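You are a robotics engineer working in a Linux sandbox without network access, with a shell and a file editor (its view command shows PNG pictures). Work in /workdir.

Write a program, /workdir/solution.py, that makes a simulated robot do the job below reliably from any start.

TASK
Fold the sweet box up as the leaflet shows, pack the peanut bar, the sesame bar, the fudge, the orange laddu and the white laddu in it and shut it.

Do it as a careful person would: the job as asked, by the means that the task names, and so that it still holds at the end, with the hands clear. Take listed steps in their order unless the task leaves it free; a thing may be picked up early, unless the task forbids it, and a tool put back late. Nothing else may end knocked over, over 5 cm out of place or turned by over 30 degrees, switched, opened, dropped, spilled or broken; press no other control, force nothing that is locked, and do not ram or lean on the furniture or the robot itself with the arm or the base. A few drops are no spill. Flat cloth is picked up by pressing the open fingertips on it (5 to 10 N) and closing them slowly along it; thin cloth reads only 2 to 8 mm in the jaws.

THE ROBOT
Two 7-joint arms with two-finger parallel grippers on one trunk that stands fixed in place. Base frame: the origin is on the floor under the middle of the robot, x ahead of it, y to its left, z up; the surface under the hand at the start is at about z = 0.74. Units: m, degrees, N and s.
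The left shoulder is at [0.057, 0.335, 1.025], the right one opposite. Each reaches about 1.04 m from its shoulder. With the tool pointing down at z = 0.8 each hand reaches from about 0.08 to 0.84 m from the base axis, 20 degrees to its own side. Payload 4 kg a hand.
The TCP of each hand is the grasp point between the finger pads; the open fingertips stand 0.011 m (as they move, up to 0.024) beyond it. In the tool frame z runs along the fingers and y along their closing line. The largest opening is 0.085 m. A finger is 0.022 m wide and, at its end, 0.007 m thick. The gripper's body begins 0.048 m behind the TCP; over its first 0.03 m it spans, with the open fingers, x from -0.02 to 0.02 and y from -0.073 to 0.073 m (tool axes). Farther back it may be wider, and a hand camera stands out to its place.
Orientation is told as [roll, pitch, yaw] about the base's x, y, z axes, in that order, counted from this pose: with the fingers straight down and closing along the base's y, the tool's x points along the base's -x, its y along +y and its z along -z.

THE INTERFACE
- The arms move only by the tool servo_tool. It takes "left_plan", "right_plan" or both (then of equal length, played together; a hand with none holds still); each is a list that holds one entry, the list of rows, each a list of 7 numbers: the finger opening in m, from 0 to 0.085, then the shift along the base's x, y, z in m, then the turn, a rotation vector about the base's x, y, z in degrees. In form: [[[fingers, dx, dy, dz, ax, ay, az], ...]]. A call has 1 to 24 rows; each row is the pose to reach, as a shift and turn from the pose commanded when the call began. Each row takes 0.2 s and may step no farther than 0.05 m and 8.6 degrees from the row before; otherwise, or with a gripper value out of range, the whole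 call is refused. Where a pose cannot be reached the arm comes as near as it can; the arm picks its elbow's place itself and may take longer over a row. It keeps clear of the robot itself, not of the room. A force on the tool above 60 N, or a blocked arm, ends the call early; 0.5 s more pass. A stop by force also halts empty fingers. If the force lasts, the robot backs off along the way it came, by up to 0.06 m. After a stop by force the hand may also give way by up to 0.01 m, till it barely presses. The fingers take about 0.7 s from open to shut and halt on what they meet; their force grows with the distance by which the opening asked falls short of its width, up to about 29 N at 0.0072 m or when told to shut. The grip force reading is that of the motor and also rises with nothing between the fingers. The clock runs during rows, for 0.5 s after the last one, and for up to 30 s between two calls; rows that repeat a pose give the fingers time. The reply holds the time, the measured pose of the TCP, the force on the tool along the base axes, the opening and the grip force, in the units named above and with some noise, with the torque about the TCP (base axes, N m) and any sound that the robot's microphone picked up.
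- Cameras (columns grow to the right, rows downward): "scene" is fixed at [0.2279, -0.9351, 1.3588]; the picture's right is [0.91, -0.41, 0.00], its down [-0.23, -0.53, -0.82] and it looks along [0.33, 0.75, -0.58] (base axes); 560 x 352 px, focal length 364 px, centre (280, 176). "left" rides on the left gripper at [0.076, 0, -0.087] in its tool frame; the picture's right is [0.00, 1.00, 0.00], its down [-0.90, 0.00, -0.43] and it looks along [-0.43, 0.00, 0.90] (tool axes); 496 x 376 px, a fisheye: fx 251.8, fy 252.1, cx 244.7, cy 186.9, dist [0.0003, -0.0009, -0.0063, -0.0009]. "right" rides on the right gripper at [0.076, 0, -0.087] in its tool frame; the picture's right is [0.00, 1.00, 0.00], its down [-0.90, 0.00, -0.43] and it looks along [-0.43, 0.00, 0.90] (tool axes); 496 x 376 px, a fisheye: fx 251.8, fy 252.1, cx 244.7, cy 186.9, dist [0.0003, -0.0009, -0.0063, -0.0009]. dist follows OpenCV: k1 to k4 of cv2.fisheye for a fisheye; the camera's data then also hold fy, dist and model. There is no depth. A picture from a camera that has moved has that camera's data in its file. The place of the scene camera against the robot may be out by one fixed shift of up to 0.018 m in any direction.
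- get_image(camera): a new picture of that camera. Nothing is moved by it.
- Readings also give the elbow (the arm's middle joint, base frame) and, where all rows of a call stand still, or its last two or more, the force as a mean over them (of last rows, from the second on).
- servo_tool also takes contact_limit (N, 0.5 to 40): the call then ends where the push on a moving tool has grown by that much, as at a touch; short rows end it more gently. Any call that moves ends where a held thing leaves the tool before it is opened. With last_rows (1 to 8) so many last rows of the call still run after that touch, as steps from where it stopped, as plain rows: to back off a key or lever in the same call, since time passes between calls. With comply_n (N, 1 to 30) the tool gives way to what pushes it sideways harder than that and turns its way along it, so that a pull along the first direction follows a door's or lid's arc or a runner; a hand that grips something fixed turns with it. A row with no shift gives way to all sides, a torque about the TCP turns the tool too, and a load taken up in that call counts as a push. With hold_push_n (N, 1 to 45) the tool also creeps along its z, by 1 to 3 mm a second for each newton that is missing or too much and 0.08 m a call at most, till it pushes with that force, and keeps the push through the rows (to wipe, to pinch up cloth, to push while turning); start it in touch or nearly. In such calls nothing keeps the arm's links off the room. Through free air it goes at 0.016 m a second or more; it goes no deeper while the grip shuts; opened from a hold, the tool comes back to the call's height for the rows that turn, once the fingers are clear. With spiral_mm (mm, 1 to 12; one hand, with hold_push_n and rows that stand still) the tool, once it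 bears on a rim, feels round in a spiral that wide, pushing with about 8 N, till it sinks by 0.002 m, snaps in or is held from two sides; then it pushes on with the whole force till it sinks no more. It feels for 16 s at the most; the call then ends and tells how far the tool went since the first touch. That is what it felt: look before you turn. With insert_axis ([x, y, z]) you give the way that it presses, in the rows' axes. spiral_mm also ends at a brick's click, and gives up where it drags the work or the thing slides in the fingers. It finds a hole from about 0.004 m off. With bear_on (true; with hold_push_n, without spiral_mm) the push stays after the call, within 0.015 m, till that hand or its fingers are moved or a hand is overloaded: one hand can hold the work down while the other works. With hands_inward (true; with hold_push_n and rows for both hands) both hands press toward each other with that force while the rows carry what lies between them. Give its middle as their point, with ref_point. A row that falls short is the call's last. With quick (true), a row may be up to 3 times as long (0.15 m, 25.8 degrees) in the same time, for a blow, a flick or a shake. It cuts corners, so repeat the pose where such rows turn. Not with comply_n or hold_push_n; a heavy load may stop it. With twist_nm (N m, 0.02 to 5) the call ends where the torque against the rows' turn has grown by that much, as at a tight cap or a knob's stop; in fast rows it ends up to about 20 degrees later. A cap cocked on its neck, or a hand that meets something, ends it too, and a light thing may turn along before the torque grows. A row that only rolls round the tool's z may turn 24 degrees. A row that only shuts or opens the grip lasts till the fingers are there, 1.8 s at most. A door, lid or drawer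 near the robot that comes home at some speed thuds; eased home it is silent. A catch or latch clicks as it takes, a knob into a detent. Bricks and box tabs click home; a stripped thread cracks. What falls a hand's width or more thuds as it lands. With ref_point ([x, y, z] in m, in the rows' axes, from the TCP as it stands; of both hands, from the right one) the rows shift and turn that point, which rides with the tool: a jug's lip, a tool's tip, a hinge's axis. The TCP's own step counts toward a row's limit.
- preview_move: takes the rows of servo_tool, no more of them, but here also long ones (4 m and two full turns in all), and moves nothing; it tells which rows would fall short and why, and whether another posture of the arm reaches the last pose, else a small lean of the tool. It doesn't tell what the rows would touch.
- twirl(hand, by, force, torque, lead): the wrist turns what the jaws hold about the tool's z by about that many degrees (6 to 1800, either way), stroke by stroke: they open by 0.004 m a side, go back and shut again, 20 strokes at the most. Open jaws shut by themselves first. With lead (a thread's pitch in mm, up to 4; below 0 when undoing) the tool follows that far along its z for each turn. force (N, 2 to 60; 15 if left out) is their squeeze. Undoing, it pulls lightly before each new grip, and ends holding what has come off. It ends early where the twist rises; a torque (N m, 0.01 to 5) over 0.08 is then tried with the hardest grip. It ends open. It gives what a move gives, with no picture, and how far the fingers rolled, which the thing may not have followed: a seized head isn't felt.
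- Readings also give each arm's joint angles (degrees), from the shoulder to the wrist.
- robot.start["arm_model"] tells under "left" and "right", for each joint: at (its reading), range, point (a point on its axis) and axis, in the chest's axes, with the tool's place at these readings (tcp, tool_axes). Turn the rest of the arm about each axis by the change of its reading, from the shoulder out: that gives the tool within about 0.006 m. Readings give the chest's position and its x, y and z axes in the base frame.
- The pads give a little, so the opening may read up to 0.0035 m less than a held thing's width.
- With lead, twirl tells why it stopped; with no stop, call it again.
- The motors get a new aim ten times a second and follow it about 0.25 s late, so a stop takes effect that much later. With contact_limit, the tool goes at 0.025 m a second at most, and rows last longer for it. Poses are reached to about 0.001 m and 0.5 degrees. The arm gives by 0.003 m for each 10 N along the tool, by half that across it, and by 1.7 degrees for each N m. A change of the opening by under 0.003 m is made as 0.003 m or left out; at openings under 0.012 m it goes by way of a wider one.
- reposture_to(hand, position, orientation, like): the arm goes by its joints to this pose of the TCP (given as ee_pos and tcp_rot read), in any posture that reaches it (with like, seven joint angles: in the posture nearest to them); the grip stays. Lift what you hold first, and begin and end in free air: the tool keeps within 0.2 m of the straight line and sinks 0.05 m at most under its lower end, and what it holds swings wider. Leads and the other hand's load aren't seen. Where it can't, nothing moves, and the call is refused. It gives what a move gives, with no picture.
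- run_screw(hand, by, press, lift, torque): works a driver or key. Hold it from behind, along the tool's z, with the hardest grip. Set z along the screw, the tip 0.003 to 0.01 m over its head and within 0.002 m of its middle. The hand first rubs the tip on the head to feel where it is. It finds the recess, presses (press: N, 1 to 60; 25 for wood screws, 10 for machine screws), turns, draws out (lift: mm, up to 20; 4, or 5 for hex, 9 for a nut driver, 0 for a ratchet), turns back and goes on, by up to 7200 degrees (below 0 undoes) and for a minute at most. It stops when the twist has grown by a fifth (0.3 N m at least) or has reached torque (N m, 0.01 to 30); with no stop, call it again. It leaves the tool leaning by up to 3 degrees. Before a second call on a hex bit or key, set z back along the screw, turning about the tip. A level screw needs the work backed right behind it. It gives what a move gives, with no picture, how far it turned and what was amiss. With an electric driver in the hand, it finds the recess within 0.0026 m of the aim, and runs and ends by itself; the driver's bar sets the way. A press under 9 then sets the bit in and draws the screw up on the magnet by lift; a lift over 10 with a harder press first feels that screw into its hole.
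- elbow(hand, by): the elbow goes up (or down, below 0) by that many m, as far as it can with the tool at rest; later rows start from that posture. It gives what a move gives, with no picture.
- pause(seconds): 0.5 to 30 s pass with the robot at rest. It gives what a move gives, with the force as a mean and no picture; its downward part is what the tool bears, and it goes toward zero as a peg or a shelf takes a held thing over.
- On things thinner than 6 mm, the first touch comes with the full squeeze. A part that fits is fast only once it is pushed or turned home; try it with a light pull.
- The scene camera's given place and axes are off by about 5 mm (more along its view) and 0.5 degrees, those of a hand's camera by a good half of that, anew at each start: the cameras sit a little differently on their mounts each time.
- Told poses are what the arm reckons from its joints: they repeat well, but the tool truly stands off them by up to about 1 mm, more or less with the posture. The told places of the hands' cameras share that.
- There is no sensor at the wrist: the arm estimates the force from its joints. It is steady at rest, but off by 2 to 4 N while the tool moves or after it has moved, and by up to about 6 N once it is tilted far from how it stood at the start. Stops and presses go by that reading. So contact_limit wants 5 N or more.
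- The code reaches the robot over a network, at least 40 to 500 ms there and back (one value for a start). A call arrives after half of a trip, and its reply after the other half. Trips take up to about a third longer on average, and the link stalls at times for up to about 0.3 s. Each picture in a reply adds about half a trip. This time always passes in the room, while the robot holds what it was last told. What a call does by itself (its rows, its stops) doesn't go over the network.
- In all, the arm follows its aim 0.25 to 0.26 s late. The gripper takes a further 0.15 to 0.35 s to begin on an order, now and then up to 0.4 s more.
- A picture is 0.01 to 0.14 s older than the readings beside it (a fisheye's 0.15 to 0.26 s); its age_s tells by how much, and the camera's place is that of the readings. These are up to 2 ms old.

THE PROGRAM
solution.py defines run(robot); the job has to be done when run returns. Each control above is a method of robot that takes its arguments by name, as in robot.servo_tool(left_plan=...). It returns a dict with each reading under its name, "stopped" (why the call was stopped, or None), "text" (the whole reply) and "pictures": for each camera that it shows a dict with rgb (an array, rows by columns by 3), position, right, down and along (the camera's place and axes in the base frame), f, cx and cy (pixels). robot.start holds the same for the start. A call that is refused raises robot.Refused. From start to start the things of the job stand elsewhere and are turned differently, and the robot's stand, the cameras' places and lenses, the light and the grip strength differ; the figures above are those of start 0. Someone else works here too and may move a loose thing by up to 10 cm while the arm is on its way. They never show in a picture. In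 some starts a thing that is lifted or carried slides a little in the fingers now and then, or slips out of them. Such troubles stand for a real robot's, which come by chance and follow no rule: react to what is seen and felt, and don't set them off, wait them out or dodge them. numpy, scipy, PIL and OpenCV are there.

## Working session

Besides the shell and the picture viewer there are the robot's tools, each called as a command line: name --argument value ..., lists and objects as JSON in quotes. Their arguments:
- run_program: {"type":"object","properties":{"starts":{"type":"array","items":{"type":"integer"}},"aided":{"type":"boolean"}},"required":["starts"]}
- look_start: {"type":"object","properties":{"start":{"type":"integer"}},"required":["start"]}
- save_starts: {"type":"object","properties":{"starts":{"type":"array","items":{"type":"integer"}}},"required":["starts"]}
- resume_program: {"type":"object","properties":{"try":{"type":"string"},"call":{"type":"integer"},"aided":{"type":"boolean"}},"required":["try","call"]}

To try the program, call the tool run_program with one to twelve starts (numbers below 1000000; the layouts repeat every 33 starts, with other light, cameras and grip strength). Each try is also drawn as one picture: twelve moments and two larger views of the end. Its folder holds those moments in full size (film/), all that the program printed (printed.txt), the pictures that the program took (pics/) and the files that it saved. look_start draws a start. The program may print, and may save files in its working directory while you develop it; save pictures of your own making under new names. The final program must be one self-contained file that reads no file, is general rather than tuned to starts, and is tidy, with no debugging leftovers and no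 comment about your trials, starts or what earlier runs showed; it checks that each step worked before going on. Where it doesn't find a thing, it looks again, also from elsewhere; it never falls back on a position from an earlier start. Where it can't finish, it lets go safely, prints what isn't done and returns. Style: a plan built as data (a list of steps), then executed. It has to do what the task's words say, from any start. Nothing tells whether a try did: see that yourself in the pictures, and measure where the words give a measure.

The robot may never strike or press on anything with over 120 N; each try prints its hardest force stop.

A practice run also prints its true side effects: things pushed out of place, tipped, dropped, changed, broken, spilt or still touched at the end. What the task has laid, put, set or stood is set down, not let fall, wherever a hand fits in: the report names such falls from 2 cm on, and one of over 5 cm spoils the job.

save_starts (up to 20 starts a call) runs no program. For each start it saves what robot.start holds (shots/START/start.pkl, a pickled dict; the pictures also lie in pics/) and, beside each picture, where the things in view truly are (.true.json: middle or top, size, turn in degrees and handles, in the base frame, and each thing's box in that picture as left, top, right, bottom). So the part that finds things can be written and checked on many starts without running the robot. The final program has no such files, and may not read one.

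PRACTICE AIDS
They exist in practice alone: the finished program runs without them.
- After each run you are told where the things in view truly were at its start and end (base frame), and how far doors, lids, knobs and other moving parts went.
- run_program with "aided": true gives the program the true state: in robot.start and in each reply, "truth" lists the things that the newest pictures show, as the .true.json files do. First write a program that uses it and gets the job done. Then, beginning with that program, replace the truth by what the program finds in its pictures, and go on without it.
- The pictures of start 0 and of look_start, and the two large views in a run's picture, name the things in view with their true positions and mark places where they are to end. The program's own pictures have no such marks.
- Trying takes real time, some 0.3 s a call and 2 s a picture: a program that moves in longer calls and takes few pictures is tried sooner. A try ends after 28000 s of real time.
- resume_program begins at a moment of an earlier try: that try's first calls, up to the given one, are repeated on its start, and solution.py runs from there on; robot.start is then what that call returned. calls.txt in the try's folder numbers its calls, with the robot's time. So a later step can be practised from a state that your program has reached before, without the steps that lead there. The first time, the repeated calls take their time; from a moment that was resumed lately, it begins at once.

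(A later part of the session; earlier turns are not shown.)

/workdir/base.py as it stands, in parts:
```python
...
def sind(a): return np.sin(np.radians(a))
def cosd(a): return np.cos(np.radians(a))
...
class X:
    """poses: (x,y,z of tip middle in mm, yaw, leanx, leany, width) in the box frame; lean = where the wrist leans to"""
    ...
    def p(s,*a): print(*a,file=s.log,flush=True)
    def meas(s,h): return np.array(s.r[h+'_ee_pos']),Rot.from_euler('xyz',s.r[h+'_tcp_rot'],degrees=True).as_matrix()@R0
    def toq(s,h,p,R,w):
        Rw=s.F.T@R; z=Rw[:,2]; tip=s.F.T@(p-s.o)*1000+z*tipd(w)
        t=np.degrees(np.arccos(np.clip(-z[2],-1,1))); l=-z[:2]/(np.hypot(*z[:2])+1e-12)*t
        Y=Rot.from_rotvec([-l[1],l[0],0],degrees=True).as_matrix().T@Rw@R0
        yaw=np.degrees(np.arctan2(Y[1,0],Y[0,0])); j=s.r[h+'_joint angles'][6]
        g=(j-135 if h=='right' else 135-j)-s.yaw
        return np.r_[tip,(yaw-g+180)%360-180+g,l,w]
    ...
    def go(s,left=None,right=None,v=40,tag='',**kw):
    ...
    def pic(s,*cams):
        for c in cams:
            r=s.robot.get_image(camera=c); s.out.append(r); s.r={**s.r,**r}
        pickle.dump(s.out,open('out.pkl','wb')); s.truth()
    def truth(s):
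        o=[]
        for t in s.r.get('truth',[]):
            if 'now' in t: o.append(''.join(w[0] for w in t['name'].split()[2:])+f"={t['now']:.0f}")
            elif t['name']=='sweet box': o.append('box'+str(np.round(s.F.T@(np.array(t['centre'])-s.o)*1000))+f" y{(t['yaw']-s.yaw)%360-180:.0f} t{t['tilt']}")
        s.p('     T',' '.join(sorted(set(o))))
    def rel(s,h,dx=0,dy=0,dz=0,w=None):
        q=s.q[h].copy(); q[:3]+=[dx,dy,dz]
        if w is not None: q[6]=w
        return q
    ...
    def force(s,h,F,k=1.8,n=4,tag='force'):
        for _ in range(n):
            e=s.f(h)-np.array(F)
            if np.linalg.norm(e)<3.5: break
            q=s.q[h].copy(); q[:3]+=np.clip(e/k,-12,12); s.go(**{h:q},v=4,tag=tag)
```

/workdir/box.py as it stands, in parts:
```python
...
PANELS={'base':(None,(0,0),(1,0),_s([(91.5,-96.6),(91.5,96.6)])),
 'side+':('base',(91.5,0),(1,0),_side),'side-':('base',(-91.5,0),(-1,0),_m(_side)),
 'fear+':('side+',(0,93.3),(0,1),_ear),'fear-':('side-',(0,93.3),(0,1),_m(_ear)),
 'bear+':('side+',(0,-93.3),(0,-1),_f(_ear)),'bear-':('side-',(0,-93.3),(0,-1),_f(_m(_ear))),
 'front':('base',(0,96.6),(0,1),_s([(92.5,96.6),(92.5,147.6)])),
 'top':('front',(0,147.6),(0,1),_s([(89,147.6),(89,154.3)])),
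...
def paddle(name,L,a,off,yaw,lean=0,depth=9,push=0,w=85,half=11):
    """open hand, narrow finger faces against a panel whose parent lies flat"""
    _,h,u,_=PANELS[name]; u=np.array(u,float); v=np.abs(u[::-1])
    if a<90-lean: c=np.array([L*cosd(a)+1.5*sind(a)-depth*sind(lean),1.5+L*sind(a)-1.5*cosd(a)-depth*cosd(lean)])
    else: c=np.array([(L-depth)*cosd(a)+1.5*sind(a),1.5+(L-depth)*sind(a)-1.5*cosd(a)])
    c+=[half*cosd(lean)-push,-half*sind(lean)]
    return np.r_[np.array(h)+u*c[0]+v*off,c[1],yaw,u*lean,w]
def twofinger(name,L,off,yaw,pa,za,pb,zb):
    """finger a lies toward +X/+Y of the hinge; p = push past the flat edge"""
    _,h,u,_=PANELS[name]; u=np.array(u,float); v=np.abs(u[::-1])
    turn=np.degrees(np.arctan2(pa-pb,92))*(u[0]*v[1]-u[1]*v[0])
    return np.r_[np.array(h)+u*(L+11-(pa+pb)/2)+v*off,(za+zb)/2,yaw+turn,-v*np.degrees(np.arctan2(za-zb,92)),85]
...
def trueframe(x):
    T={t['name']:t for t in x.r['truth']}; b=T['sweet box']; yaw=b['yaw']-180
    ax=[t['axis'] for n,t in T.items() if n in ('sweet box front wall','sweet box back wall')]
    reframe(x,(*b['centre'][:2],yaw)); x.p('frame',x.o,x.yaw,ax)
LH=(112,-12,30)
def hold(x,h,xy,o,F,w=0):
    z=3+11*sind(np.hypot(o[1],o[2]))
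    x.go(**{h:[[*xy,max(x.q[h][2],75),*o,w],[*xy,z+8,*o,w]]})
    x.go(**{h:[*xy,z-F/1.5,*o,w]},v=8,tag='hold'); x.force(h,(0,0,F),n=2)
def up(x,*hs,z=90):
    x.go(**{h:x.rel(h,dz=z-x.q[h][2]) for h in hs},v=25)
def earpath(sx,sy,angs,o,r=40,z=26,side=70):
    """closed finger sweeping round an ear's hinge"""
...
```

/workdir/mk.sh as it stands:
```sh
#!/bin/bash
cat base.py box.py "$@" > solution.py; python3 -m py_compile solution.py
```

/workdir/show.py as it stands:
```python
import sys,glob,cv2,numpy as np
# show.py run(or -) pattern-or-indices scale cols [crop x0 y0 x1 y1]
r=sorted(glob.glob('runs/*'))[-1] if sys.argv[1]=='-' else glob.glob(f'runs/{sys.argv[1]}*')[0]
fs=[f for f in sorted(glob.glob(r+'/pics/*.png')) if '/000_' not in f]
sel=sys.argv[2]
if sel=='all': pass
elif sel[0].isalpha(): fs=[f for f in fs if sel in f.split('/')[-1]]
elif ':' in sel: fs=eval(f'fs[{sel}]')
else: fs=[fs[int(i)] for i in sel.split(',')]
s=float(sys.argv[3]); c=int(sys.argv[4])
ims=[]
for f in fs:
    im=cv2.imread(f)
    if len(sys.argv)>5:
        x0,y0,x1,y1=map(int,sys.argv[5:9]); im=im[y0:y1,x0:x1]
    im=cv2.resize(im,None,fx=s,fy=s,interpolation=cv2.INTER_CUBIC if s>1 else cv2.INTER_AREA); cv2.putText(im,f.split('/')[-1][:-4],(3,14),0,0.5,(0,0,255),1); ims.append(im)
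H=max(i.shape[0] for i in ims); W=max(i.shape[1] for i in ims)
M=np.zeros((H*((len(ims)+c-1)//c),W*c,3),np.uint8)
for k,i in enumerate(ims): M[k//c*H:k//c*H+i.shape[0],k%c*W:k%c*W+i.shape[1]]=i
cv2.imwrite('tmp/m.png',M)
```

```bash
cd /workdir && ./lg; python3 show.py - all 0.8 3
```

```text
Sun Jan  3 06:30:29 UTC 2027
## /workdir/runs/016_start0
[ 0.509 -0.261  0.74 ] 3.0
 t=55 L 34.9 44.2 89.1 |112 -12 30 w0.0 fl(0 1 0) R -159.8 -14.3 79.6 |0 -5 0 w84.8 fr(2 0 1)
 t=56 L 35.2 44.0 17.7 |112 -12 30 w0.0 fl(-2 0 0) fr(2 -1 0)
hold t=58 L 36.3 42.9 8.3 |112 -13 31 w0.0 fl(-5 7 21) fr(2 -1 0)
force t=58 L 36.4 42.9 8.5 |112 -13 31 w0.0 fl(-1 1 21) fr(2 -1 0)
force t=59 L 36.3 42.9 8.5 |112 -13 31 w0.0 fl(-1 2 23) fr(2 -1 0)
near t=61 fl(-1 2 23) R -158.8 -14.5 -20.0 |0 -8 0 w84.8 fr(1 0 1)
     T box[ 1. -2.  1.] y0 t0 ls=67
30 t=63 fl(0 1 22) R -142.8 -15.9 10.8 |0 -7 0 w84.4 fr(-5 -1 -4)
     T box[ 2. -2.  1.] y0 t0 ls=67 rs=30
140 t=66 fl(0 1 22) R -71.2 -14.7 31.8 |0 0 0 w85.7 fr(-2 0 5)
     T box[ 2. -2.  1.] y1 t0 ls=67 rbe=-1 rfe=-1 rs=135
back t=68 fl(0 1 23) R -132.6 -14.8 32.2 |0 -4 0 w84.8 fr(1 -2 -1)
     T box[ 2. -2.  1.] y1 t0 ls=67 rbe=-1 rfe=-1 rs=68
 t=70 L 30.7 49.0 90.0 |112 -12 30 w0.0 fl(-2 0 1) R -132.3 -14.7 90.1 |0 -3 0 w84.8 fr(1 -1 -2)
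 t=73 L -0.5 149.3 130.6 |180 0 10 w0.0 fl(1 -1 -1) R -0.1 -60.1 89.5 |-45 0 -10 w0.0 fr(1 0 0)
     T box[-2.  1.  2.] y1 t0 ls=67 rbe=-1 rfe=-1 rs=68
frame [ 0.507 -0.26   0.74 ] 4.0 [[-1.0, -0.07, 0.0], [1.0, 0.07, 0.0]]
 t=74 fl(0 0 -1) R 0.1 -59.7 11.9 |-45 0 -10 w0.0 fr(1 1 0)
hold t=76 fl(0 1 -1) R 0.3 -59.7 3.3 |-45 -1 -10 w0.0 fr(-7 0 27)
force t=76 fl(0 1 -1) R 0.2 -59.8 3.3 |-45 -1 -10 w0.0 fr(-1 1 18)
 t=78 L -131.9 130.5 26.2 |180 0 10 w0.0 fl(-1 0 2) fr(-1 1 18)
     T box[ 1. -0.  1.] y0 t0 ls=67 rbe=-1 rfe=-1 rs=68
ear90 t=81 L -65.3 99.1 25.9 |180 0 10 w0.0 fl(-1 2 1) fr(0 1 18)
     T box[ 1. -0.  1.] y0 t0 ls=67 rbe=-1 rfe=104 rs=78
ear150 t=83 L -73.2 63.4 25.7 |180 0 10 w0.0 fl(1 2 1) fr(0 1 18)
     T box[ 1. -0.  1.] y0 t0 ls=67 rbe=-1 rfe=155 rs=63
back t=84 L -86.8 129.7 75.5 |180 0 10 w0.0 fl(-1 0 -1) fr(0 1 18)
     T box[ 1. -0.  1.] y0 t0 ls=67 rbe=-1 rfe=79 rs=63
 t=87 L 130.2 131.4 25.5 |180 0 10 w0.0 fl(1 0 1) fr(0 1 18)
     T box[ 1. -0.  1.] y0 t0 ls=67 rbe=-1 rfe=79 rs=63
ear90 t=90 L 63.8 98.8 25.8 |180 0 10 w0.0 fl(1 1 2) fr(0 1 18)
     T box[ 1. -0.  1.] y0 t0 lfe=102 ls=78 rbe=-1 rfe=79 rs=63
ear150 t=91 L 71.5 63.7 26.1 |180 0 10 w0.0 fl(-2 1 0) fr(0 1 18)
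     T box[ 1. -0.  1.] y0 t0 lfe=152 ls=62 rbe=-1 rfe=79 rs=63
back t=93 L 85.2 129.9 75.7 |180 0 10 w0.0 fl(0 0 0) fr(0 1 18)
     T box[ 1. -0.  1.] y0 t0 lfe=77 ls=62 rbe=-1 rfe=79 rs=63
 t=95 L -0.2 199.6 129.5 |180 0 10 w0.0 fl(0 -1 0) fr(0 1 18)
     T box[ 1. -0.  1.] y0 t0 lfe=77 ls=62 rbe=-1 rfe=79 rs=63
```

View /workdir/tmp/m.png

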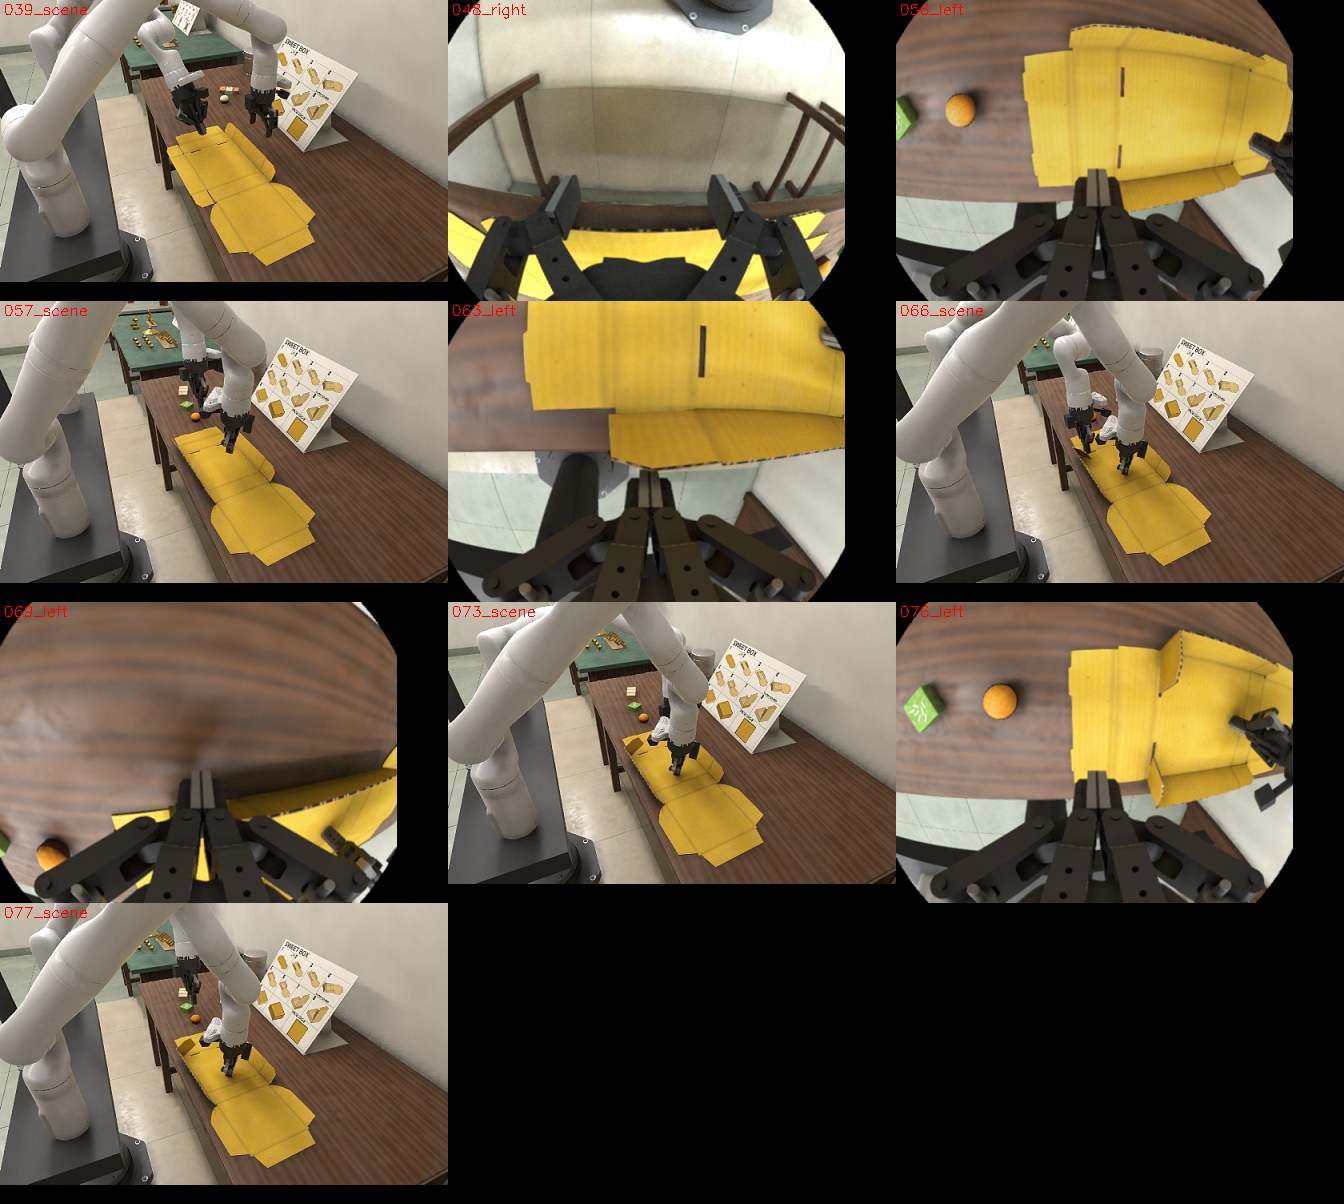

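```bash
cd /workdir && tail -2 runs/016_start0/calls.txt; cat >> box.py <<'EOF'
def roll(psi,gap,r=39,o=(180,0,0)):
    H=np.array([96.6-6.7*sind(psi/2),52.5+6.7*cosd(psi/2)]); d=np.array([-sind(psi),cosd(psi)]); n=np.array([cosd(psi),sind(psi)])
    c=H+1.5*n+(r*d+[6.5,0] if psi<90 else (r-6.5)*d)
    w=np.clip(98.1+gap-c[0],0,85) if psi>=90 else 60
    return np.r_[0,c[0]+w/2,c[1],o,w]
EOF
cat > e3.py <<'EOF'
def run(robot):
    x=X(robot); x.p(x.o,x.yaw)
    Q=lambda *a:twofinger('front',108.5,0,270,*a)
    x.go(left=[Q(-8,100,-16,100),Q(-8,8,-16,8)])
    x.go(left=[Q(-5,-1,-13,-1),Q(7,0.5,-2,0.5)],v=4,tag='push')
    x.go(left=Q(7,10,-2,0),v=2,tag='lift'); x.truth()
    x.go(left=[Q(-2,10,7,1),Q(-2,6,7,6),Q(5,7,5,7)],v=2,tag='swap'); x.truth()
    P=lambda a,**k:paddle('front',109,a,0,270,depth=np.interp(a,(20,60),(9,16)),**k)
    x.go(left=[P(a,push=np.interp(a,(10,30,60),(4,3,0))) for a in range(10,91,10)],v=12,tag='90'); x.truth()
    x.go(left=[P(60),P(40)+[0,20,10,0,0,0,0],[0,235,70,180,0,0,60]],v=25,tag='back'); x.pic('left')
    E=lambda a:np.r_[0,96.6+106*cosd(a)+1.5*sind(a)+6.5+30,1.5+106*sind(a)-11,180,0,0,60]
    x.go(left=[E(a) for a in range(30,91,15)],v=15,tag='up'); x.truth()
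    for a in (30,60,90):
        x.go(left=[roll(a-15,20),roll(a,20)],v=6,tag=f'r{a}'); x.truth()
    x.pic('left','scene')
    for a,g in ((105,12),(120,4),(135,1),(150,0),(165,0),(180,0),(180,-4)):
        x.go(left=roll(a,g),v=3,tag=f'r{a}'); x.truth(); x.p('grip',x.r['left_gripper_force'])
    x.pic('left')
    x.go(left=x.rel('left',w=40)); x.truth(); up(x,'left',z=130); x.pic('left','scene')
EOF
./mk.sh e3.py
```

```text
61 95.2 s get_image
62 95.3 s get_image
```

resume_program --try "016_start0" --call 62 --aided true

```text
start 0: the program ran to its end; ended at 134 s after 25 calls; force stops 0; side effects: wj box is still touched; picture: runs/017_start0/film.png
truly, at the start (base frame, m): sweet box middle [0.576, -0.261, 0.741], turned -168.0 degrees; peanut bar middle [0.748, 0.195, 0.75], turned -121.0 degrees; sweet box inside top [0.576, -0.262, 0.743], turned -168.0 degrees; sesame bar middle [0.549, 0.277, 0.75], turned 161.0 degrees; fudge middle [0.521, 0.137, 0.751], turned 123.0 degrees; orange laddu middle [0.523, 0.026, 0.756], turned -5.0 degrees; white laddu middle [0.687, 0.113, 0.756], turned 163.0 degrees; sweet box front wall middle [0.551, -0.141, 0.741], turned to -0.0 degrees (shut 90.0, open 0.0); sweet box right front ear middle [0.437, -0.165, 0.741], turned to -0.0 degrees (shut 90.0, open 0.0); sweet box wall top middle [0.545, -0.113, 0.741], turned to -0.0 degrees (shut 90.0, open 0.0); sweet box right side middle [0.461, -0.285, 0.741], turned to 0.0 degrees (shut 90.0, open 0.0); sweet box inner wall middle [0.539, -0.085, 0.741], turned to 0.0 degrees (shut 90.0, open 0.0); sweet box left front ear middle [0.666, -0.117, 0.741], turned to -0.0 degrees (shut 90.0, open 0.0); sweet box left side middle [0.691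, -0.237, 0.741], turned to 0.0 degrees (shut 90.0, open 0.0); sweet box back wall middle [0.601, -0.38, 0.741], turned to -0.0 degrees (shut 90.0, open 0.0); sweet box right back ear middle [0.486, -0.404, 0.741], turned to 0.0 degrees (shut 90.0, open 0.0)
truly, at the end (base frame, m): sweet box middle [0.511, -0.295, 0.741], turned -176.0 degrees; sweet box inside top [0.511, -0.297, 0.743], turned -176.0 degrees; sesame bar middle [0.549, 0.277, 0.75], turned 161.0 degrees; fudge middle [0.521, 0.137, 0.751], turned 123.0 degrees; orange laddu middle [0.523, 0.026, 0.756], turned -5.0 degrees; white laddu middle [0.687, 0.113, 0.756], turned 163.0 degrees; sweet box inner wall middle [0.503, -0.174, 0.819], turned to 1.3 degrees (shut 90.0, open 0.0); sweet box back wall middle [0.519, -0.417, 0.742], turned to 0.0 degrees (shut 90.0, open 0.0); sweet box wall top middle [0.503, -0.176, 0.791], turned to 22.5 degrees (shut 90.0, open 0.0); sweet box right side middle [0.405, -0.302, 0.762], turned to 53.6 degrees (shut 90.0, open 0.0); sweet box left side middle [0.618, -0.288, 0.762], turned to 53.3 degrees (shut 90.0, open 0.0); sweet box front wall middle [0.504, -0.187, 0.764], turned to 63.4 degrees (shut 90.0, open 0.0); sweet box right back ear middle [0.412, -0.424, 0.762], turned to -1.3 degrees (shut 90.0, open 0.0); sweet box right front ear middle [0.422, -0.204, 0.779], turned to 83.1 degrees (shut 90.0, open 0.0); sweet box left back ear middle [0.626, -0.409, 0.762], turned to -0.3 degrees (shut 90.0, open 0.0); sweet box left front ear middle [0.588, -0.193, 0.779], turned to 83.0 degrees (shut 90.0, open 0.0)
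truly, parts that move: sweet box front wall turns from 90 (shut) to 0 (open) degrees: -0 at the start, -0 to 112.7 on the way, 63.4 at the end; sweet box right front ear turns from 90 (shut) to 0 (open) degrees: -0 at the start, -1.4 to 155 on the way, 83.1 at the end; sweet box wall top turns from 90 (shut) to 0 (open) degrees: -0 at the start, -0 to 46.5 on the way, 22.5 at the end; sweet box right side turns from 90 (shut) to 0 (open) degrees: 0 at the start, 0 to 135 on the way, 53.6 at the end; sweet box inner wall turns from 90 (shut) to 0 (open) degrees: 0 at the start, 0 to 13.4 on the way, 1.3 at the end; sweet box left front ear turns from 90 (shut) to 0 (open) degrees: -0 at the start, -0.4 to 151.6 on the way, 83 at the end; sweet box left side turns from 90 (shut) to 0 (open) degrees: 0 at the start, 0 to 77.8 on the way, 53.3 at the end; sweet box back wall turns from 90 (shut) to 0 (open) degrees: -0 at the start, -0 to -0 on the way, 0 at the end
```

```bash
cd /workdir && ./lg; python3 show.py - -6: 0.7 3
```

```text
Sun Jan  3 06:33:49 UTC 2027
## /workdir/runs/017_start0
[ 0.508 -0.26   0.74 ] 4.0
 t=99 L 0.3 227.8 7.9 |265 0 0 w85.1 fl(0 -1 1) fr(-1 1 18)
push t=101 L 2.0 219.4 -0.1 |266 0 0 w85.7 fl(-1 9 2) fr(-1 -1 17)
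lift t=102 L 2.1 218.2 4.6 |265 -6 0 w85.1 fl(2 7 1) fr(-1 -2 17)
     T box[-0. -2.  1.] y0 t0 fw=3 iw=2 ls=62 rbe=-1 rfe=79 rs=63 wt=2
swap t=104 L 0.1 213.8 5.7 |270 0 0 w85.1 fl(-1 4 -1) fr(-1 -2 17)
     T box[-0. -2.  1.] y0 t0 fw=5 iw=3 ls=62 rbe=-1 rfe=79 rs=63 wt=3
90 t=108 L -0.7 108.7 94.7 |270 0 0 w85.1 fl(-1 3 1) fr(-1 -2 17)
     T box[-0. -2.  1.] y0 t0 fw=83 iw=6 lfe=86 rbe=-1 rfe=86 rs=63 wt=7
back t=112 L -0.4 234.7 70.2 |180 0 0 w60.5 fl(1 -1 -2) fr(-1 -2 17)
     T box[-0. -2.  1.] y0 t0 fw=39 iw=1 lfe=77 ls=62 rbe=-1 rfe=79 rs=63 wt=1
up t=114 L -0.3 133.5 96.5 |180 0 0 w60.5 fl(0 2 -1) fr(-1 -2 17)
     T box[-0. -2.  1.] y0 t0 fw=88 iw=5 lfe=89 ls=62 rbe=-1 rfe=89 rs=63 wt=5
r30 t=116 L 0.1 112.7 94.4 |180 0 0 w60.5 fl(0 1 2) fr(-1 -2 17)
     T box[-0. -2.  1.] y0 t0 fw=97 iw=7 lfe=105 ls=62 rbe=-1 rfe=105 rs=63 wt=8
r60 t=117 L 0.1 95.0 81.7 |180 0 0 w60.5 fl(0 1 5) fr(-1 -2 17)
     T box[-0. -2.  1.] y0 t0 fw=101 iw=13 lfe=117 ls=62 rbe=-1 rfe=117 rs=62 wt=20
r90 t=119 L 0.1 85.6 63.7 |180 0 0 w59.9 fl(1 0 8) fr(-1 -2 17)
     T box[-0. -2.  1.] y0 t0 fw=105 iw=13 lfe=130 ls=61 rbe=-1 rfe=130 rs=61 wt=32
     T box[-0. -2.  1.] y0 t0 fw=105 iw=13 lfe=130 ls=61 rbe=-1 rfe=130 rs=61 wt=32
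r105 t=120 L 0.3 80.9 56.3 |180 0 1 w52.7 fl(-1 0 7) fr(-1 -2 17)
     T box[-0. -2.  1.] y0 t0 fw=106 iw=12 lfe=135 ls=61 rbe=-1 rfe=135 rs=61 wt=38
grip 2.2
r120 t=123 L 0.0 78.4 46.3 |180 0 0 w44.8 fl(2 -1 6) fr(-1 -2 17)
     T box[-0. -2.  1.] y0 t0 fw=106 iw=8 lfe=132 ls=60 rbe=-1 rfe=132 rs=60 wt=36
grip 1.8
r135 t=124 L 0.5 76.2 42.4 |180 0 1 w38.3 fl(2 -3 10) fr(-1 -2 17)
     T box[-0. -2.  1.] y0 t0 fw=100 iw=11 lfe=130 ls=60 rbe=-1 rfe=130 rs=60 wt=46
grip 4.0
   !! stopped in row 3 (left hand): the held thing left the tool; the commanded pose is now the measured one
r150 t=126 L 0.5 79.8 38.4 |180 0 1 w28.8 fl(-2 2 5) fr(1 1 1)
     T box[-0. -3.  1.] y0 t0 fw=108 iw=6 lfe=140 ls=60 rbe=-1 rfe=141 rs=61 wt=42
grip 0.0
r165 t=128 L 1.2 86.8 26.3 |180 0 1 w24.8 fl(-2 1 10) fr(2 0 1)
     T box[-0. -4.  1.] y0 t0 fw=113 iw=8 lfe=151 ls=56 rbe=-1 rfe=151 rs=56 wt=44
grip 14.1
r180 t=130 L 0.4 93.9 18.1 |180 0 0 w8.8 fl(1 2 4) fr(1 -1 1)
     T box[  0. -12.   2.] y0 t0 fw=107 iw=2 lfe=129 ls=53 rbe=-1 rfe=129 rs=53 wt=24
grip 0.1
r180 t=131 L 0.0 90.8 18.0 |180 0 0 w5.6 fl(0 2 2) fr(1 -1 0)
     T box[  1. -18.   1.] y0 t0 fw=104 iw=2 lfe=119 ls=53 rbe=-1 rfe=119 rs=53 wt=25
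grip 0.1
     T box[  1. -18.   1.] y0 t0 fw=104 iw=2 lfe=119 ls=53 rbe=-1 rfe=119 rs=53 wt=25
 t=132 L 0.1 91.1 17.6 |180 0 0 w40.3 fl(0 1 1) fr(1 0 1)
     T box[  1. -34.   1.] y0 t0 fw=104 iw=2 lfe=120 ls=53 rbe=-1 rfe=120 rs=54 wt=25
 t=134 L 0.0 90.6 126.9 |180 0 0 w40.3 fl(0 -2 0) fr(1 0 1)
     T box[  1. -35.   1.] y0 t0 fw=63 iw=1 lfe=83 ls=53 rbe=-1 rfe=83 rs=54 wt=22
```

View /workdir/tmp/m.png

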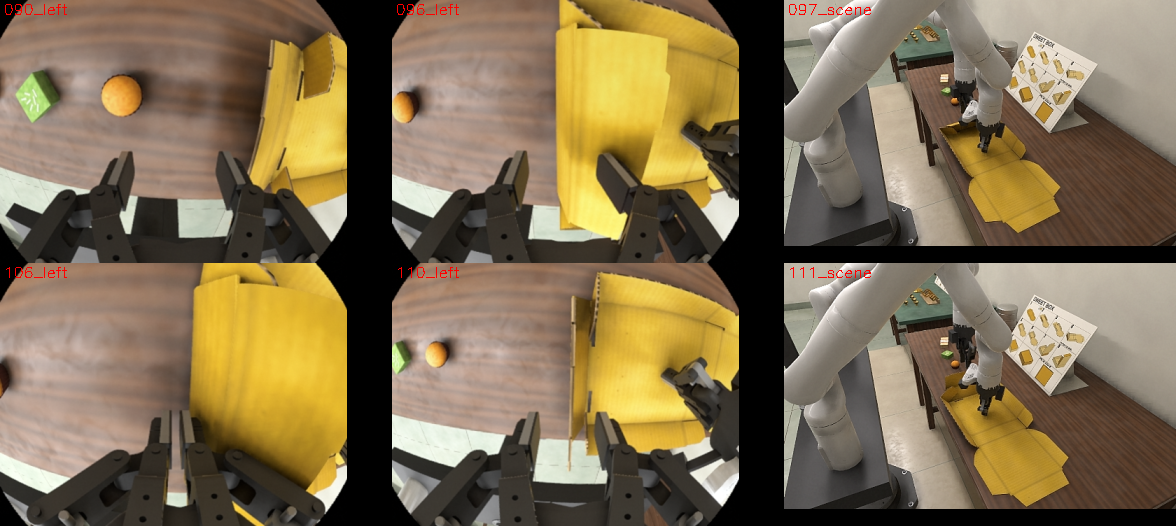

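```bash
cd /workdir
cat runs/014_start0/log.txt | sed 's/ [a-z]*=-\?0\b//g' | tail -32; cat e1.py | tail -20
```

```text
force t=30 L 21.7 20.5 7.2 |90 4 27 w0.0 fl(5 -4 23) fr(2 -2 0)
force t=31 L 21.7 20.5 7.1 |90 4 26 w0.0 fl(4 -1 23) fr(2 -2 0)
     T box[ 1. -1.  1.] y0 t0 rs=42
p150 t=34 fl(4 -1 22) R -69.1 19.0 28.3 |-0 0 -0 w85.7 fr(-9 -1 11)
     T box[ 1. -1.  1.] y0 t0 rbe=-12 rfe=-12 rs=142
free t=36 fl(4 -1 22) R -124.2 19.6 37.1 |-0 -0 -0 w85.1 fr(1 -1 -1)
     T box[ 1. -1.  1.] y0 t0 rbe=-4 rfe=-4 rs=72
p165 t=38 fl(4 -2 22) R -66.1 19.5 23.6 |-0 -0 -0 w85.7 fr(-18 -2 25)
     T box[ 1. -1.  1.] y0 t0 rbe=-30 rfe=-30 rs=149
free t=40 fl(4 -1 22) R -123.8 19.8 36.5 |-0 -0 -0 w85.1 fr(2 -1 1)
     T box[ 1. -1.  1.] y0 t0 rbe=-23 rfe=-23 rs=79
p185 t=42 fl(5 -2 21) R -61.5 19.6 14.5 |-0 -1 0 w85.7 fr(-17 -1 36)
     T box[ 1. -1.  1.] y0 t0 rbe=-79 rfe=-79 rs=162
free t=44 fl(4 -1 22) R -120.1 19.1 38.8 |-0 -0 0 w85.1 fr(1 -0 0)
     T box[ 1. -1.  1.] y0 t0 rbe=-39 rfe=-39 rs=86
     T box[ 1. -1.  1.] y0 t0 rbe=-39 rfe=-39 rs=86
def run(robot):
    x=X(robot,(0.5762,-0.2606,11.9))
    x.force('left',(3,0,20))
    x.pic('right')
    def q(xa,za): return [xa-11,20,za,0,0,0,85]
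    H=-90.5
    arc=lambda a:q(H-42*cosd(a)-1.5*sind(a),1.5+42*sind(a)-1.5*cosd(a))
    for a in (150,165,185):
        x.go(right=[arc(b) for b in list(np.arange(75,a,15))+[a]],v=15,tag=f'p{a}'); x.truth()
        x.go(right=[arc(b) for b in np.arange(a,55,-15)],v=15,tag='free'); x.truth()
    x.pic('right')
```

```bash
cd /workdir && cat >> box.py <<'EOF'
def crease(x,h,name,L,off,yaw,goal,depth=9):
    _,hp,u,_=PANELS[name]; u=np.array(u,float)
    q0=paddle(name,L,goal,off,yaw,depth=depth); n=np.r_[-u*sind(goal),cosd(goal)]; e=0
    for _ in range(4):
        m=x.toq(h,*x.meas(h),85); err=(q0[:3]-m[:3])@n
        if err<2: break
        e=min(e+(err*2.5 if e else 14),26); x.go(**{h:q0+np.r_[n*e,0,0,0,0]},v=6,tag='crease'); x.truth()
def frontup(x):
    Q=lambda *a:twofinger('front',108.5,0,270,*a)
    x.go(left=[Q(-8,100,-16,100),Q(-8,8,-16,8)])
    x.go(left=[Q(-5,-1,-13,-1),Q(7,0.5,-2,0.5)],v=4,tag='push')
    x.go(left=[Q(7,10,-2,0),Q(-2,10,7,1),Q(-2,6,7,6),Q(5,7,5,7)],v=2,tag='swap')
    P=lambda a,**k:paddle('front',109,a,0,270,depth=np.interp(a,(20,60),(9,16)),**k)
    x.go(left=[P(a,push=np.interp(a,(10,30,60),(4,3,0))) for a in range(10,91,10)],v=12,tag='90'); x.truth()
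    x.go(left=[P(60),P(40)+[0,20,10,0,0,0,0],[0,235,70,180,0,0,60]],v=25,tag='back')
EOF
cat > e3.py <<'EOF'
def run(robot):
    x=X(robot); x.p(x.o,x.yaw)
    hold(x,'left',(-35,45),LH,20)
    P=lambda a,**k:paddle('side+',51,a,-15,-180,**k)
    x.go(right=[P(50)+[0,0,40,0,0,0,0]]+[P(a) for a in range(50,141,15)],v=15); crease(x,'right','side+',51,-15,-180,160)
    x.go(right=[P(a) for a in range(150,60,-20)],v=15,tag='back'); x.truth(); up(x,'left','right')
    x.go(left=[35,45,90,*LH,0],right=[[30,-120,110,-90,0,0,85],[-160,-15,80,0,-5,0,85]]); trueframe(x)
    hold(x,'left',(35,45),LH,25)
    P=lambda a,**k:paddle('side-',51,a,-15,0,lean=np.interp(a,(20,80),(8,0)),depth=np.interp(a,(0,40),(18,9)),**k)
    x.go(right=P(0,push=-8),tag='near')
    x.go(right=[P(a,push=np.interp(a,(0,20,40,70),(8,8,5,1))) for a in range(0,141,10)],v=10,tag='140'); crease(x,'right','side-',51,-15,0,160)
    x.go(right=[P(a) for a in range(150,60,-20)],v=15,tag='back'); x.truth()
    up(x,'left','right')
    o=(180,0,10)
    x.go(left=[0,150,130,*o,0],right=[0,-60,90,-45,0,-10,0]); x.pic('left'); trueframe(x)
    hold(x,'right',(0,-60),(-45,0,-10),25)
    for sx in (-1,1):
        p=earpath(sx,1,[(-45,10)]+[(a,0) for a in range(-45,136,15)],o,side=88)
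        x.go(left=[p[0]+[0,0,50,0,0,0,0],p[0]])
        x.go(left=p[1:],v=13,tag='ear'); x.truth()
        x.go(left=p[-2:6:-2]+[p[7]+[0,0,50,0,0,0,0]],v=25,tag='back'); x.truth()
    frontup(x); x.pic('left')
    E=lambda a:np.r_[0,96.6+106*cosd(a)+1.5*sind(a)+6.5+30,1.5+106*sind(a)-11,180,0,0,60]
    x.go(left=[E(a) for a in range(30,91,15)],v=15,tag='up'); x.truth()
    for a in (30,60,90):
        x.go(left=[roll(a-15,20),roll(a,20)],v=6,tag=f'r{a}'); x.truth()
    x.pic('left','scene')
EOF
./mk.sh e3.py
```

```text
(no output)
```

resume_program --try "015_start0" --call 30 --aided true

```text
start 0: the program ran to its end; ended at 132 s after 42 calls; force stops 0; side effects: wj box is still touched; picture: runs/018_start0/film.png
truly, at the start (base frame, m): sweet box middle [0.576, -0.261, 0.741], turned -168.0 degrees; peanut bar middle [0.748, 0.195, 0.75], turned -121.0 degrees; sweet box inside top [0.576, -0.262, 0.743], turned -168.0 degrees; sesame bar middle [0.549, 0.277, 0.75], turned 161.0 degrees; fudge middle [0.521, 0.137, 0.751], turned 123.0 degrees; orange laddu middle [0.523, 0.026, 0.756], turned -5.0 degrees; white laddu middle [0.687, 0.113, 0.756], turned 163.0 degrees; sweet box front wall middle [0.551, -0.141, 0.741], turned to -0.0 degrees (shut 90.0, open 0.0); sweet box right front ear middle [0.437, -0.165, 0.741], turned to -0.0 degrees (shut 90.0, open 0.0); sweet box wall top middle [0.545, -0.113, 0.741], turned to -0.0 degrees (shut 90.0, open 0.0); sweet box right side middle [0.461, -0.285, 0.741], turned to 0.0 degrees (shut 90.0, open 0.0); sweet box inner wall middle [0.539, -0.085, 0.741], turned to 0.0 degrees (shut 90.0, open 0.0); sweet box left front ear middle [0.666, -0.117, 0.741], turned to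 -0.0 degrees (shut 90.0, open 0.0); sweet box left side middle [0.691, -0.237, 0.741], turned to 0.0 degrees (shut 90.0, open 0.0); sweet box back wall middle [0.601, -0.38, 0.741], turned to -0.0 degrees (shut 90.0, open 0.0); sweet box right back ear middle [0.486, -0.404, 0.741], turned to 0.0 degrees (shut 90.0, open 0.0)
truly, at the end (base frame, m): sweet box middle [0.507, -0.259, 0.741], turned -176.0 degrees; sweet box inside top [0.507, -0.261, 0.743], turned -176.0 degrees; sesame bar middle [0.549, 0.277, 0.75], turned 161.0 degrees; fudge middle [0.521, 0.137, 0.751], turned 123.0 degrees; orange laddu middle [0.523, 0.026, 0.756], turned -5.0 degrees; sweet box back wall middle [0.516, -0.381, 0.741], turned to 0.0 degrees (shut 90.0, open 0.0); sweet box front wall middle [0.499, -0.138, 0.744], turned to 5.7 degrees (shut 90.0, open 0.0); sweet box left front ear middle [0.567, -0.151, 0.77], turned to 69.6 degrees (shut 90.0, open 0.0); sweet box right front ear middle [0.432, -0.16, 0.77], turned to 66.9 degrees (shut 90.0, open 0.0); sweet box wall top middle [0.497, -0.109, 0.748], turned to 20.3 degrees (shut 90.0, open 0.0); sweet box inner wall middle [0.495, -0.084, 0.76], turned to -1.1 degrees (shut 90.0, open 0.0); sweet box right side middle [0.412, -0.266, 0.767], turned to 82.2 degrees (shut 90.0, open 0.0); sweet box left side middle [0.602, -0.253, 0.767], turned to 82.4 degrees (shut 90.0, open 0.0); sweet box right back ear middle [0.404, -0.383, 0.764], turned to -36.4 degrees (shut 90.0, open 0.0); sweet box left back ear middle [0.627, -0.367, 0.764], turned to -38.4 degrees (shut 90.0, open 0.0); sweet box lid middle [0.524, -0.498, 0.741], turned to -0.0 degrees (shut 90.0, open 0.0)
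truly, parts that move: sweet box front wall turns from 90 (shut) to 0 (open) degrees: -0 at the start, -0 to 5.7 on the way, 5.7 at the end; sweet box right front ear turns from 90 (shut) to 0 (open) degrees: -0 at the start, -76.8 to 133 on the way, 66.9 at the end; sweet box wall top turns from 90 (shut) to 0 (open) degrees: -0 at the start, -0 to 20.3 on the way, 20.3 at the end; sweet box right side turns from 90 (shut) to 0 (open) degrees: 0 at the start, 0 to 161.3 on the way, 82.2 at the end; sweet box inner wall turns from 90 (shut) to 0 (open) degrees: 0 at the start, -1.1 to 2.7 on the way, -1.1 at the end; sweet box left front ear turns from 90 (shut) to 0 (open) degrees: -0 at the start, -78.9 to 133.4 on the way, 69.6 at the end; sweet box left side turns from 90 (shut) to 0 (open) degrees: 0 at the start, 0 to 161.9 on the way, 82.4 at the end; sweet box back wall turns from 90 (shut) to 0 (open) degrees: -0 at the start, -0 to -0 on the way, 0 at the end
```

```bash
cd /workdir && ./lg | grep -v '^ t=\|^force\|^hold'; python3 show.py - -4: 0.7 4; tail -1 runs/018*/calls.txt
```

```text
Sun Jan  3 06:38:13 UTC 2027
## /workdir/runs/018_start0
[ 0.509 -0.261  0.74 ] 3.0
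crease t=58 fl(1 0 18) R 68.3 -14.5 23.5 |-180 -1 0 w86.0 fr(6 -1 29)
     T box[ 1. -1.  1.] y0 t0 lbe=-32 lfe=-32 ls=149
crease t=59 fl(0 1 19) R 64.1 -14.3 15.0 |-180 -1 0 w86.0 fr(4 -2 35)
     T box[ 1. -1.  1.] y0 t0 lbe=-79 lfe=-79 ls=162
back t=62 fl(0 1 18) R 121.5 -15.1 39.1 |-180 0 0 w84.8 fr(0 -1 0)
     T box[ 1. -1.  1.] y0 t0 lbe=-38 lfe=-38 ls=85
frame [ 0.508 -0.26   0.74 ] 3.0 [[1.0, 0.06, 0.0]]
near t=74 fl(-2 2 24) R -159.1 -15.0 -20.0 |0 -8 0 w84.8 fr(2 -1 0)
140 t=79 fl(-1 1 23) R -71.0 -14.8 31.5 |0 0 0 w85.1 fr(-4 -1 5)
crease t=80 fl(-1 1 23) R -60.3 -14.4 15.4 |0 -1 0 w85.7 fr(-10 -1 26)
     T box[ 2. -1.  1.] y1 t0 lfe=-38 ls=85 rbe=-77 rfe=-77 rs=161
back t=83 fl(-1 2 24) R -120.3 -14.5 38.7 |0 -1 0 w84.8 fr(1 -2 1)
     T box[ 2. -1.  1.] y1 t0 lfe=-38 ls=85 rbe=-37 rfe=-37 rs=82
     T box[-1.  2.  2.] y1 t0 lbe=-38 lfe=-38 ls=85 rbe=-36 rs=82
frame [ 0.507 -0.258  0.74 ] 4.0 [[-1.0, -0.07, 0.0], [1.0, 0.07, 0.0]]
ear t=97 L -54.9 73.3 25.7 |180 0 10 w0.0 fl(0 1 0) fr(0 0 22)
     T box[0. 0. 1.] y0 t0 lbe=-38 ls=85 rbe=-36 rfe=133 rs=82
back t=100 L -75.1 129.3 76.1 |180 0 10 w0.0 fl(-1 -1 0) fr(0 0 22)
     T box[0. 0. 1.] y0 t0 lbe=-38 ls=85 rbe=-36 rfe=67 rs=82
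ear t=106 L 55.2 72.7 26.4 |180 0 10 w0.0 fl(-1 1 0) fr(0 0 22)
     T box[0. 0. 1.] y0 t0 lbe=-38 lfe=133 ls=82 rbe=-36 rs=82
back t=109 L 74.1 129.3 75.8 |180 0 10 w0.0 fl(-1 -1 -1) fr(0 0 22)
     T box[0. 0. 1.] y0 t0 lbe=-38 lfe=70 ls=82 rbe=-36 rs=82
push t=114 L 0.8 220.5 -0.2 |265 0 0 w85.7 fl(0 10 3) fr(0 0 22)
swap t=116 L -0.7 214.7 4.4 |270 0 0 w85.1 fl(-2 7 1) fr(0 -1 23)
90 t=120 L -0.3 108.6 93.9 |270 0 0 w85.1 fl(-1 1 -1) fr(0 -1 22)
     T box[-0. -1.  1.] y0 t0 fw=6 iw=-1 lfe=70 ls=82 rbe=-36 rfe=67 rs=82 wt=20
back t=124 L -0.7 234.3 69.5 |180 0 0 w60.5 fl(0 -1 0) fr(0 -1 23)
     T box[-0. -1.  1.] y0 t0 fw=6 iw=-1 lbe=-38 ls=82 rbe=-36 rfe=67 rs=82 wt=20
up t=127 L -0.6 134.2 95.8 |180 0 0 w60.5 fl(-1 0 -1) fr(0 -1 23)
     T box[-0. -1.  1.] y0 t0 fw=6 iw=-1 lfe=70 ls=82 rbe=-36 rfe=67 rs=82 wt=20
r30 t=128 L -0.3 112.2 92.4 |180 0 0 w60.5 fl(-1 1 0) fr(0 -1 23)
     T box[-0. -1.  1.] y0 t0 fw=6 iw=-1 lfe=70 ls=82 rbe=-36 rfe=67 rs=82 wt=20
r60 t=130 L -1.1 96.0 78.9 |180 0 0 w60.5 fl(-1 1 1) fr(0 -1 23)
     T box[-0. -1.  1.] y0 t0 fw=6 iw=-1 lfe=70 ls=82 rbe=-36 rfe=67 rs=82 wt=20
r90 t=131 L -0.0 88.4 58.1 |180 0 0 w60.5 fl(-1 0 0) fr(0 -1 23)
     T box[-0. -1.  1.] y0 t0 fw=6 iw=-1 lfe=70 ls=82 rbe=-36 rfe=67 rs=82 wt=20
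     T box[-0. -1.  1.] y0 t0 fw=6 iw=-1 lbe=-38 lfe=70 ls=82 rbe=-36 rfe=67 rs=82 wt=20
72 131.5 s get_image
```

View /workdir/tmp/m.png

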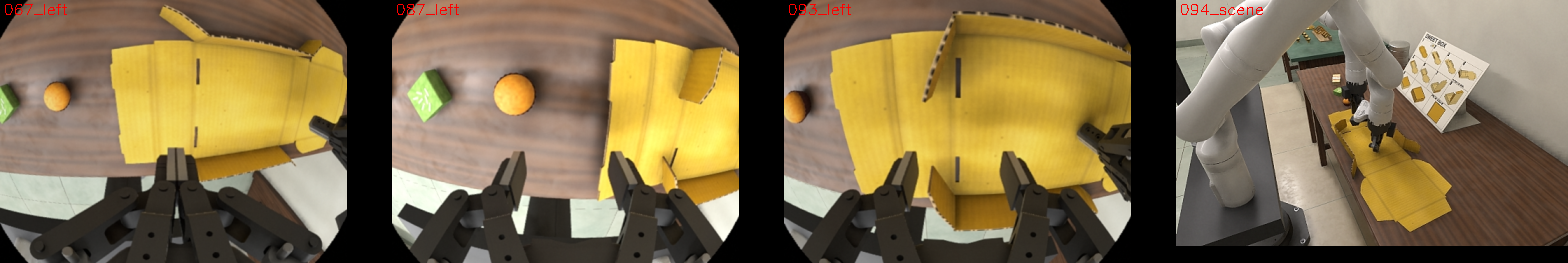

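```bash
cd /workdir && grep -n ' 10[89]\.' runs/018*/calls.txt; python3 - <<'EOF'
s=open('box.py').read()
i=s.index('def frontup')
s=s[:i]+'''def frontup(x):
    Q=lambda *a:twofinger('front',108.5,0,270,*a)
    x.go(left=[Q(-8,100,-16,100),Q(-8,8,-16,8)])
    x.go(left=[Q(-5,-1,-13,-1),Q(7,0.5,-2,0.5)],v=4,tag='push')
    x.go(left=[Q(8,16,-2,0),Q(-1,16,8,1),Q(-1,6,8,6),Q(6,7,6,7)],v=3,tag='swap'); x.truth()
    P=lambda a,**k:paddle('front',109,a,0,270,lean=np.interp(a,(40,85),(32,0)),depth=np.interp(a,(14,40),(14,20)),**k)
    x.go(left=P(14,push=2),v=12,tag='lean'); x.truth()
    x.go(left=[P(a) for a in range(20,51,10)],v=12,tag='50'); x.truth()
    x.go(left=[P(a) for a in range(60,91,10)],v=12,tag='90'); x.truth()
    x.go(left=[P(60),P(40)+[0,30,10,0,0,-20,0],[0,235,70,180,0,0,60]],v=25,tag='back')
'''
open('box.py','w').write(s)
EOF
cat > e3.py <<'EOF'
def run(robot):
    x=X(robot,(0.507,-0.258,4)); x.force('right',(0,0,25))
    frontup(x); x.pic('left')
    E=lambda a:np.r_[0,96.6+106*cosd(a)+1.5*sind(a)+6.5+30,1.5+106*sind(a)-11,180,0,0,60]
    x.go(left=[E(a) for a in range(30,91,15)],v=15,tag='up'); x.truth()
    for a in (30,60,90):
        x.go(left=[roll(a-15,20),roll(a,20)],v=6,tag=f'r{a}'); x.truth()
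    x.pic('left','scene')
    for a,g in ((105,12),(120,4),(135,1),(150,0),(165,0),(180,0),(180,-4)):
        x.go(left=roll(a,g),v=3,tag=f'r{a}'); x.truth(); x.p('grip',x.r['left_gripper_force'])
        if x.r['stopped']: break
    x.pic('left')
    x.go(left=x.rel('left',w=40)); x.truth(); up(x,'left',z=130); x.pic('left','scene')
EOF
./mk.sh e3.py
```

```text
60:60 108.7 s servo_tool
```

resume_program --try "018_start0" --call 60 --aided true

```text
start 0: the program ran to its end; ended at 146 s after 24 calls; force stops 0; side effects: wj box is still touched; picture: runs/019_start0/film.png
truly, at the start (base frame, m): sweet box middle [0.576, -0.261, 0.741], turned -168.0 degrees; peanut bar middle [0.748, 0.195, 0.75], turned -121.0 degrees; sweet box inside top [0.576, -0.262, 0.743], turned -168.0 degrees; sesame bar middle [0.549, 0.277, 0.75], turned 161.0 degrees; fudge middle [0.521, 0.137, 0.751], turned 123.0 degrees; orange laddu middle [0.523, 0.026, 0.756], turned -5.0 degrees; white laddu middle [0.687, 0.113, 0.756], turned 163.0 degrees; sweet box front wall middle [0.551, -0.141, 0.741], turned to -0.0 degrees (shut 90.0, open 0.0); sweet box right front ear middle [0.437, -0.165, 0.741], turned to -0.0 degrees (shut 90.0, open 0.0); sweet box wall top middle [0.545, -0.113, 0.741], turned to -0.0 degrees (shut 90.0, open 0.0); sweet box right side middle [0.461, -0.285, 0.741], turned to 0.0 degrees (shut 90.0, open 0.0); sweet box inner wall middle [0.539, -0.085, 0.741], turned to 0.0 degrees (shut 90.0, open 0.0); sweet box left front ear middle [0.666, -0.117, 0.741], turned to -0.0 degrees (shut 90.0, open 0.0); sweet box left side middle [0.691, -0.237, 0.741], turned to 0.0 degrees (shut 90.0, open 0.0); sweet box back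 wall middle [0.601, -0.38, 0.741], turned to -0.0 degrees (shut 90.0, open 0.0); sweet box right back ear middle [0.486, -0.404, 0.741], turned to 0.0 degrees (shut 90.0, open 0.0)
truly, at the end (base frame, m): sweet box middle [0.507, -0.26, 0.741], turned -176.0 degrees; sweet box inside top [0.507, -0.262, 0.743], turned -176.0 degrees; sesame bar middle [0.549, 0.277, 0.75], turned 161.0 degrees; fudge middle [0.521, 0.137, 0.751], turned 123.0 degrees; orange laddu middle [0.523, 0.026, 0.756], turned -5.0 degrees; white laddu middle [0.687, 0.113, 0.756], turned 163.0 degrees; sweet box back wall middle [0.515, -0.382, 0.741], turned to 0.0 degrees (shut 90.0, open 0.0); sweet box inner wall middle [0.5, -0.15, 0.805], turned to 30.7 degrees (shut 90.0, open 0.0); sweet box right side middle [0.412, -0.266, 0.767], turned to 82.0 degrees (shut 90.0, open 0.0); sweet box left side middle [0.601, -0.254, 0.767], turned to 84.7 degrees (shut 90.0, open 0.0); sweet box wall top middle [0.499, -0.132, 0.784], turned to 55.3 degrees (shut 90.0, open 0.0); sweet box right back ear middle [0.403, -0.383, 0.764], turned to -36.3 degrees (shut 90.0, open 0.0); sweet box left back ear middle [0.626, -0.368, 0.765], turned to -38.3 degrees (shut 90.0, open 0.0); sweet box front wall middle [0.5, -0.147, 0.761], turned to 49.7 degrees (shut 90.0, open 0.0); sweet box right front ear middle [0.434, -0.166, 0.771], turned to 80.5 degrees (shut 90.0, open 0.0); sweet box left front ear middle [0.566, -0.159, 0.77], turned to 82.7 degrees (shut 90.0, open 0.0)
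truly, parts that move: sweet box front wall turns from 90 (shut) to 0 (open) degrees: -0 at the start, -0 to 91.3 on the way, 49.7 at the end; sweet box right front ear turns from 90 (shut) to 0 (open) degrees: -0 at the start, -76.8 to 133 on the way, 80.5 at the end; sweet box wall top turns from 90 (shut) to 0 (open) degrees: -0 at the start, -0 to 97.7 on the way, 55.3 at the end; sweet box right side turns from 90 (shut) to 0 (open) degrees: 0 at the start, 0 to 161.3 on the way, 82 at the end; sweet box inner wall turns from 90 (shut) to 0 (open) degrees: 0 at the start, 0 to 62.7 on the way, 30.7 at the end; sweet box left front ear turns from 90 (shut) to 0 (open) degrees: -0 at the start, -78.9 to 133.4 on the way, 82.7 at the end; sweet box left side turns from 90 (shut) to 0 (open) degrees: 0 at the start, 0 to 161.9 on the way, 84.7 at the end; sweet box back wall turns from 90 (shut) to 0 (open) degrees: -0 at the start, -0 to -0 on the way, 0 at the end
```

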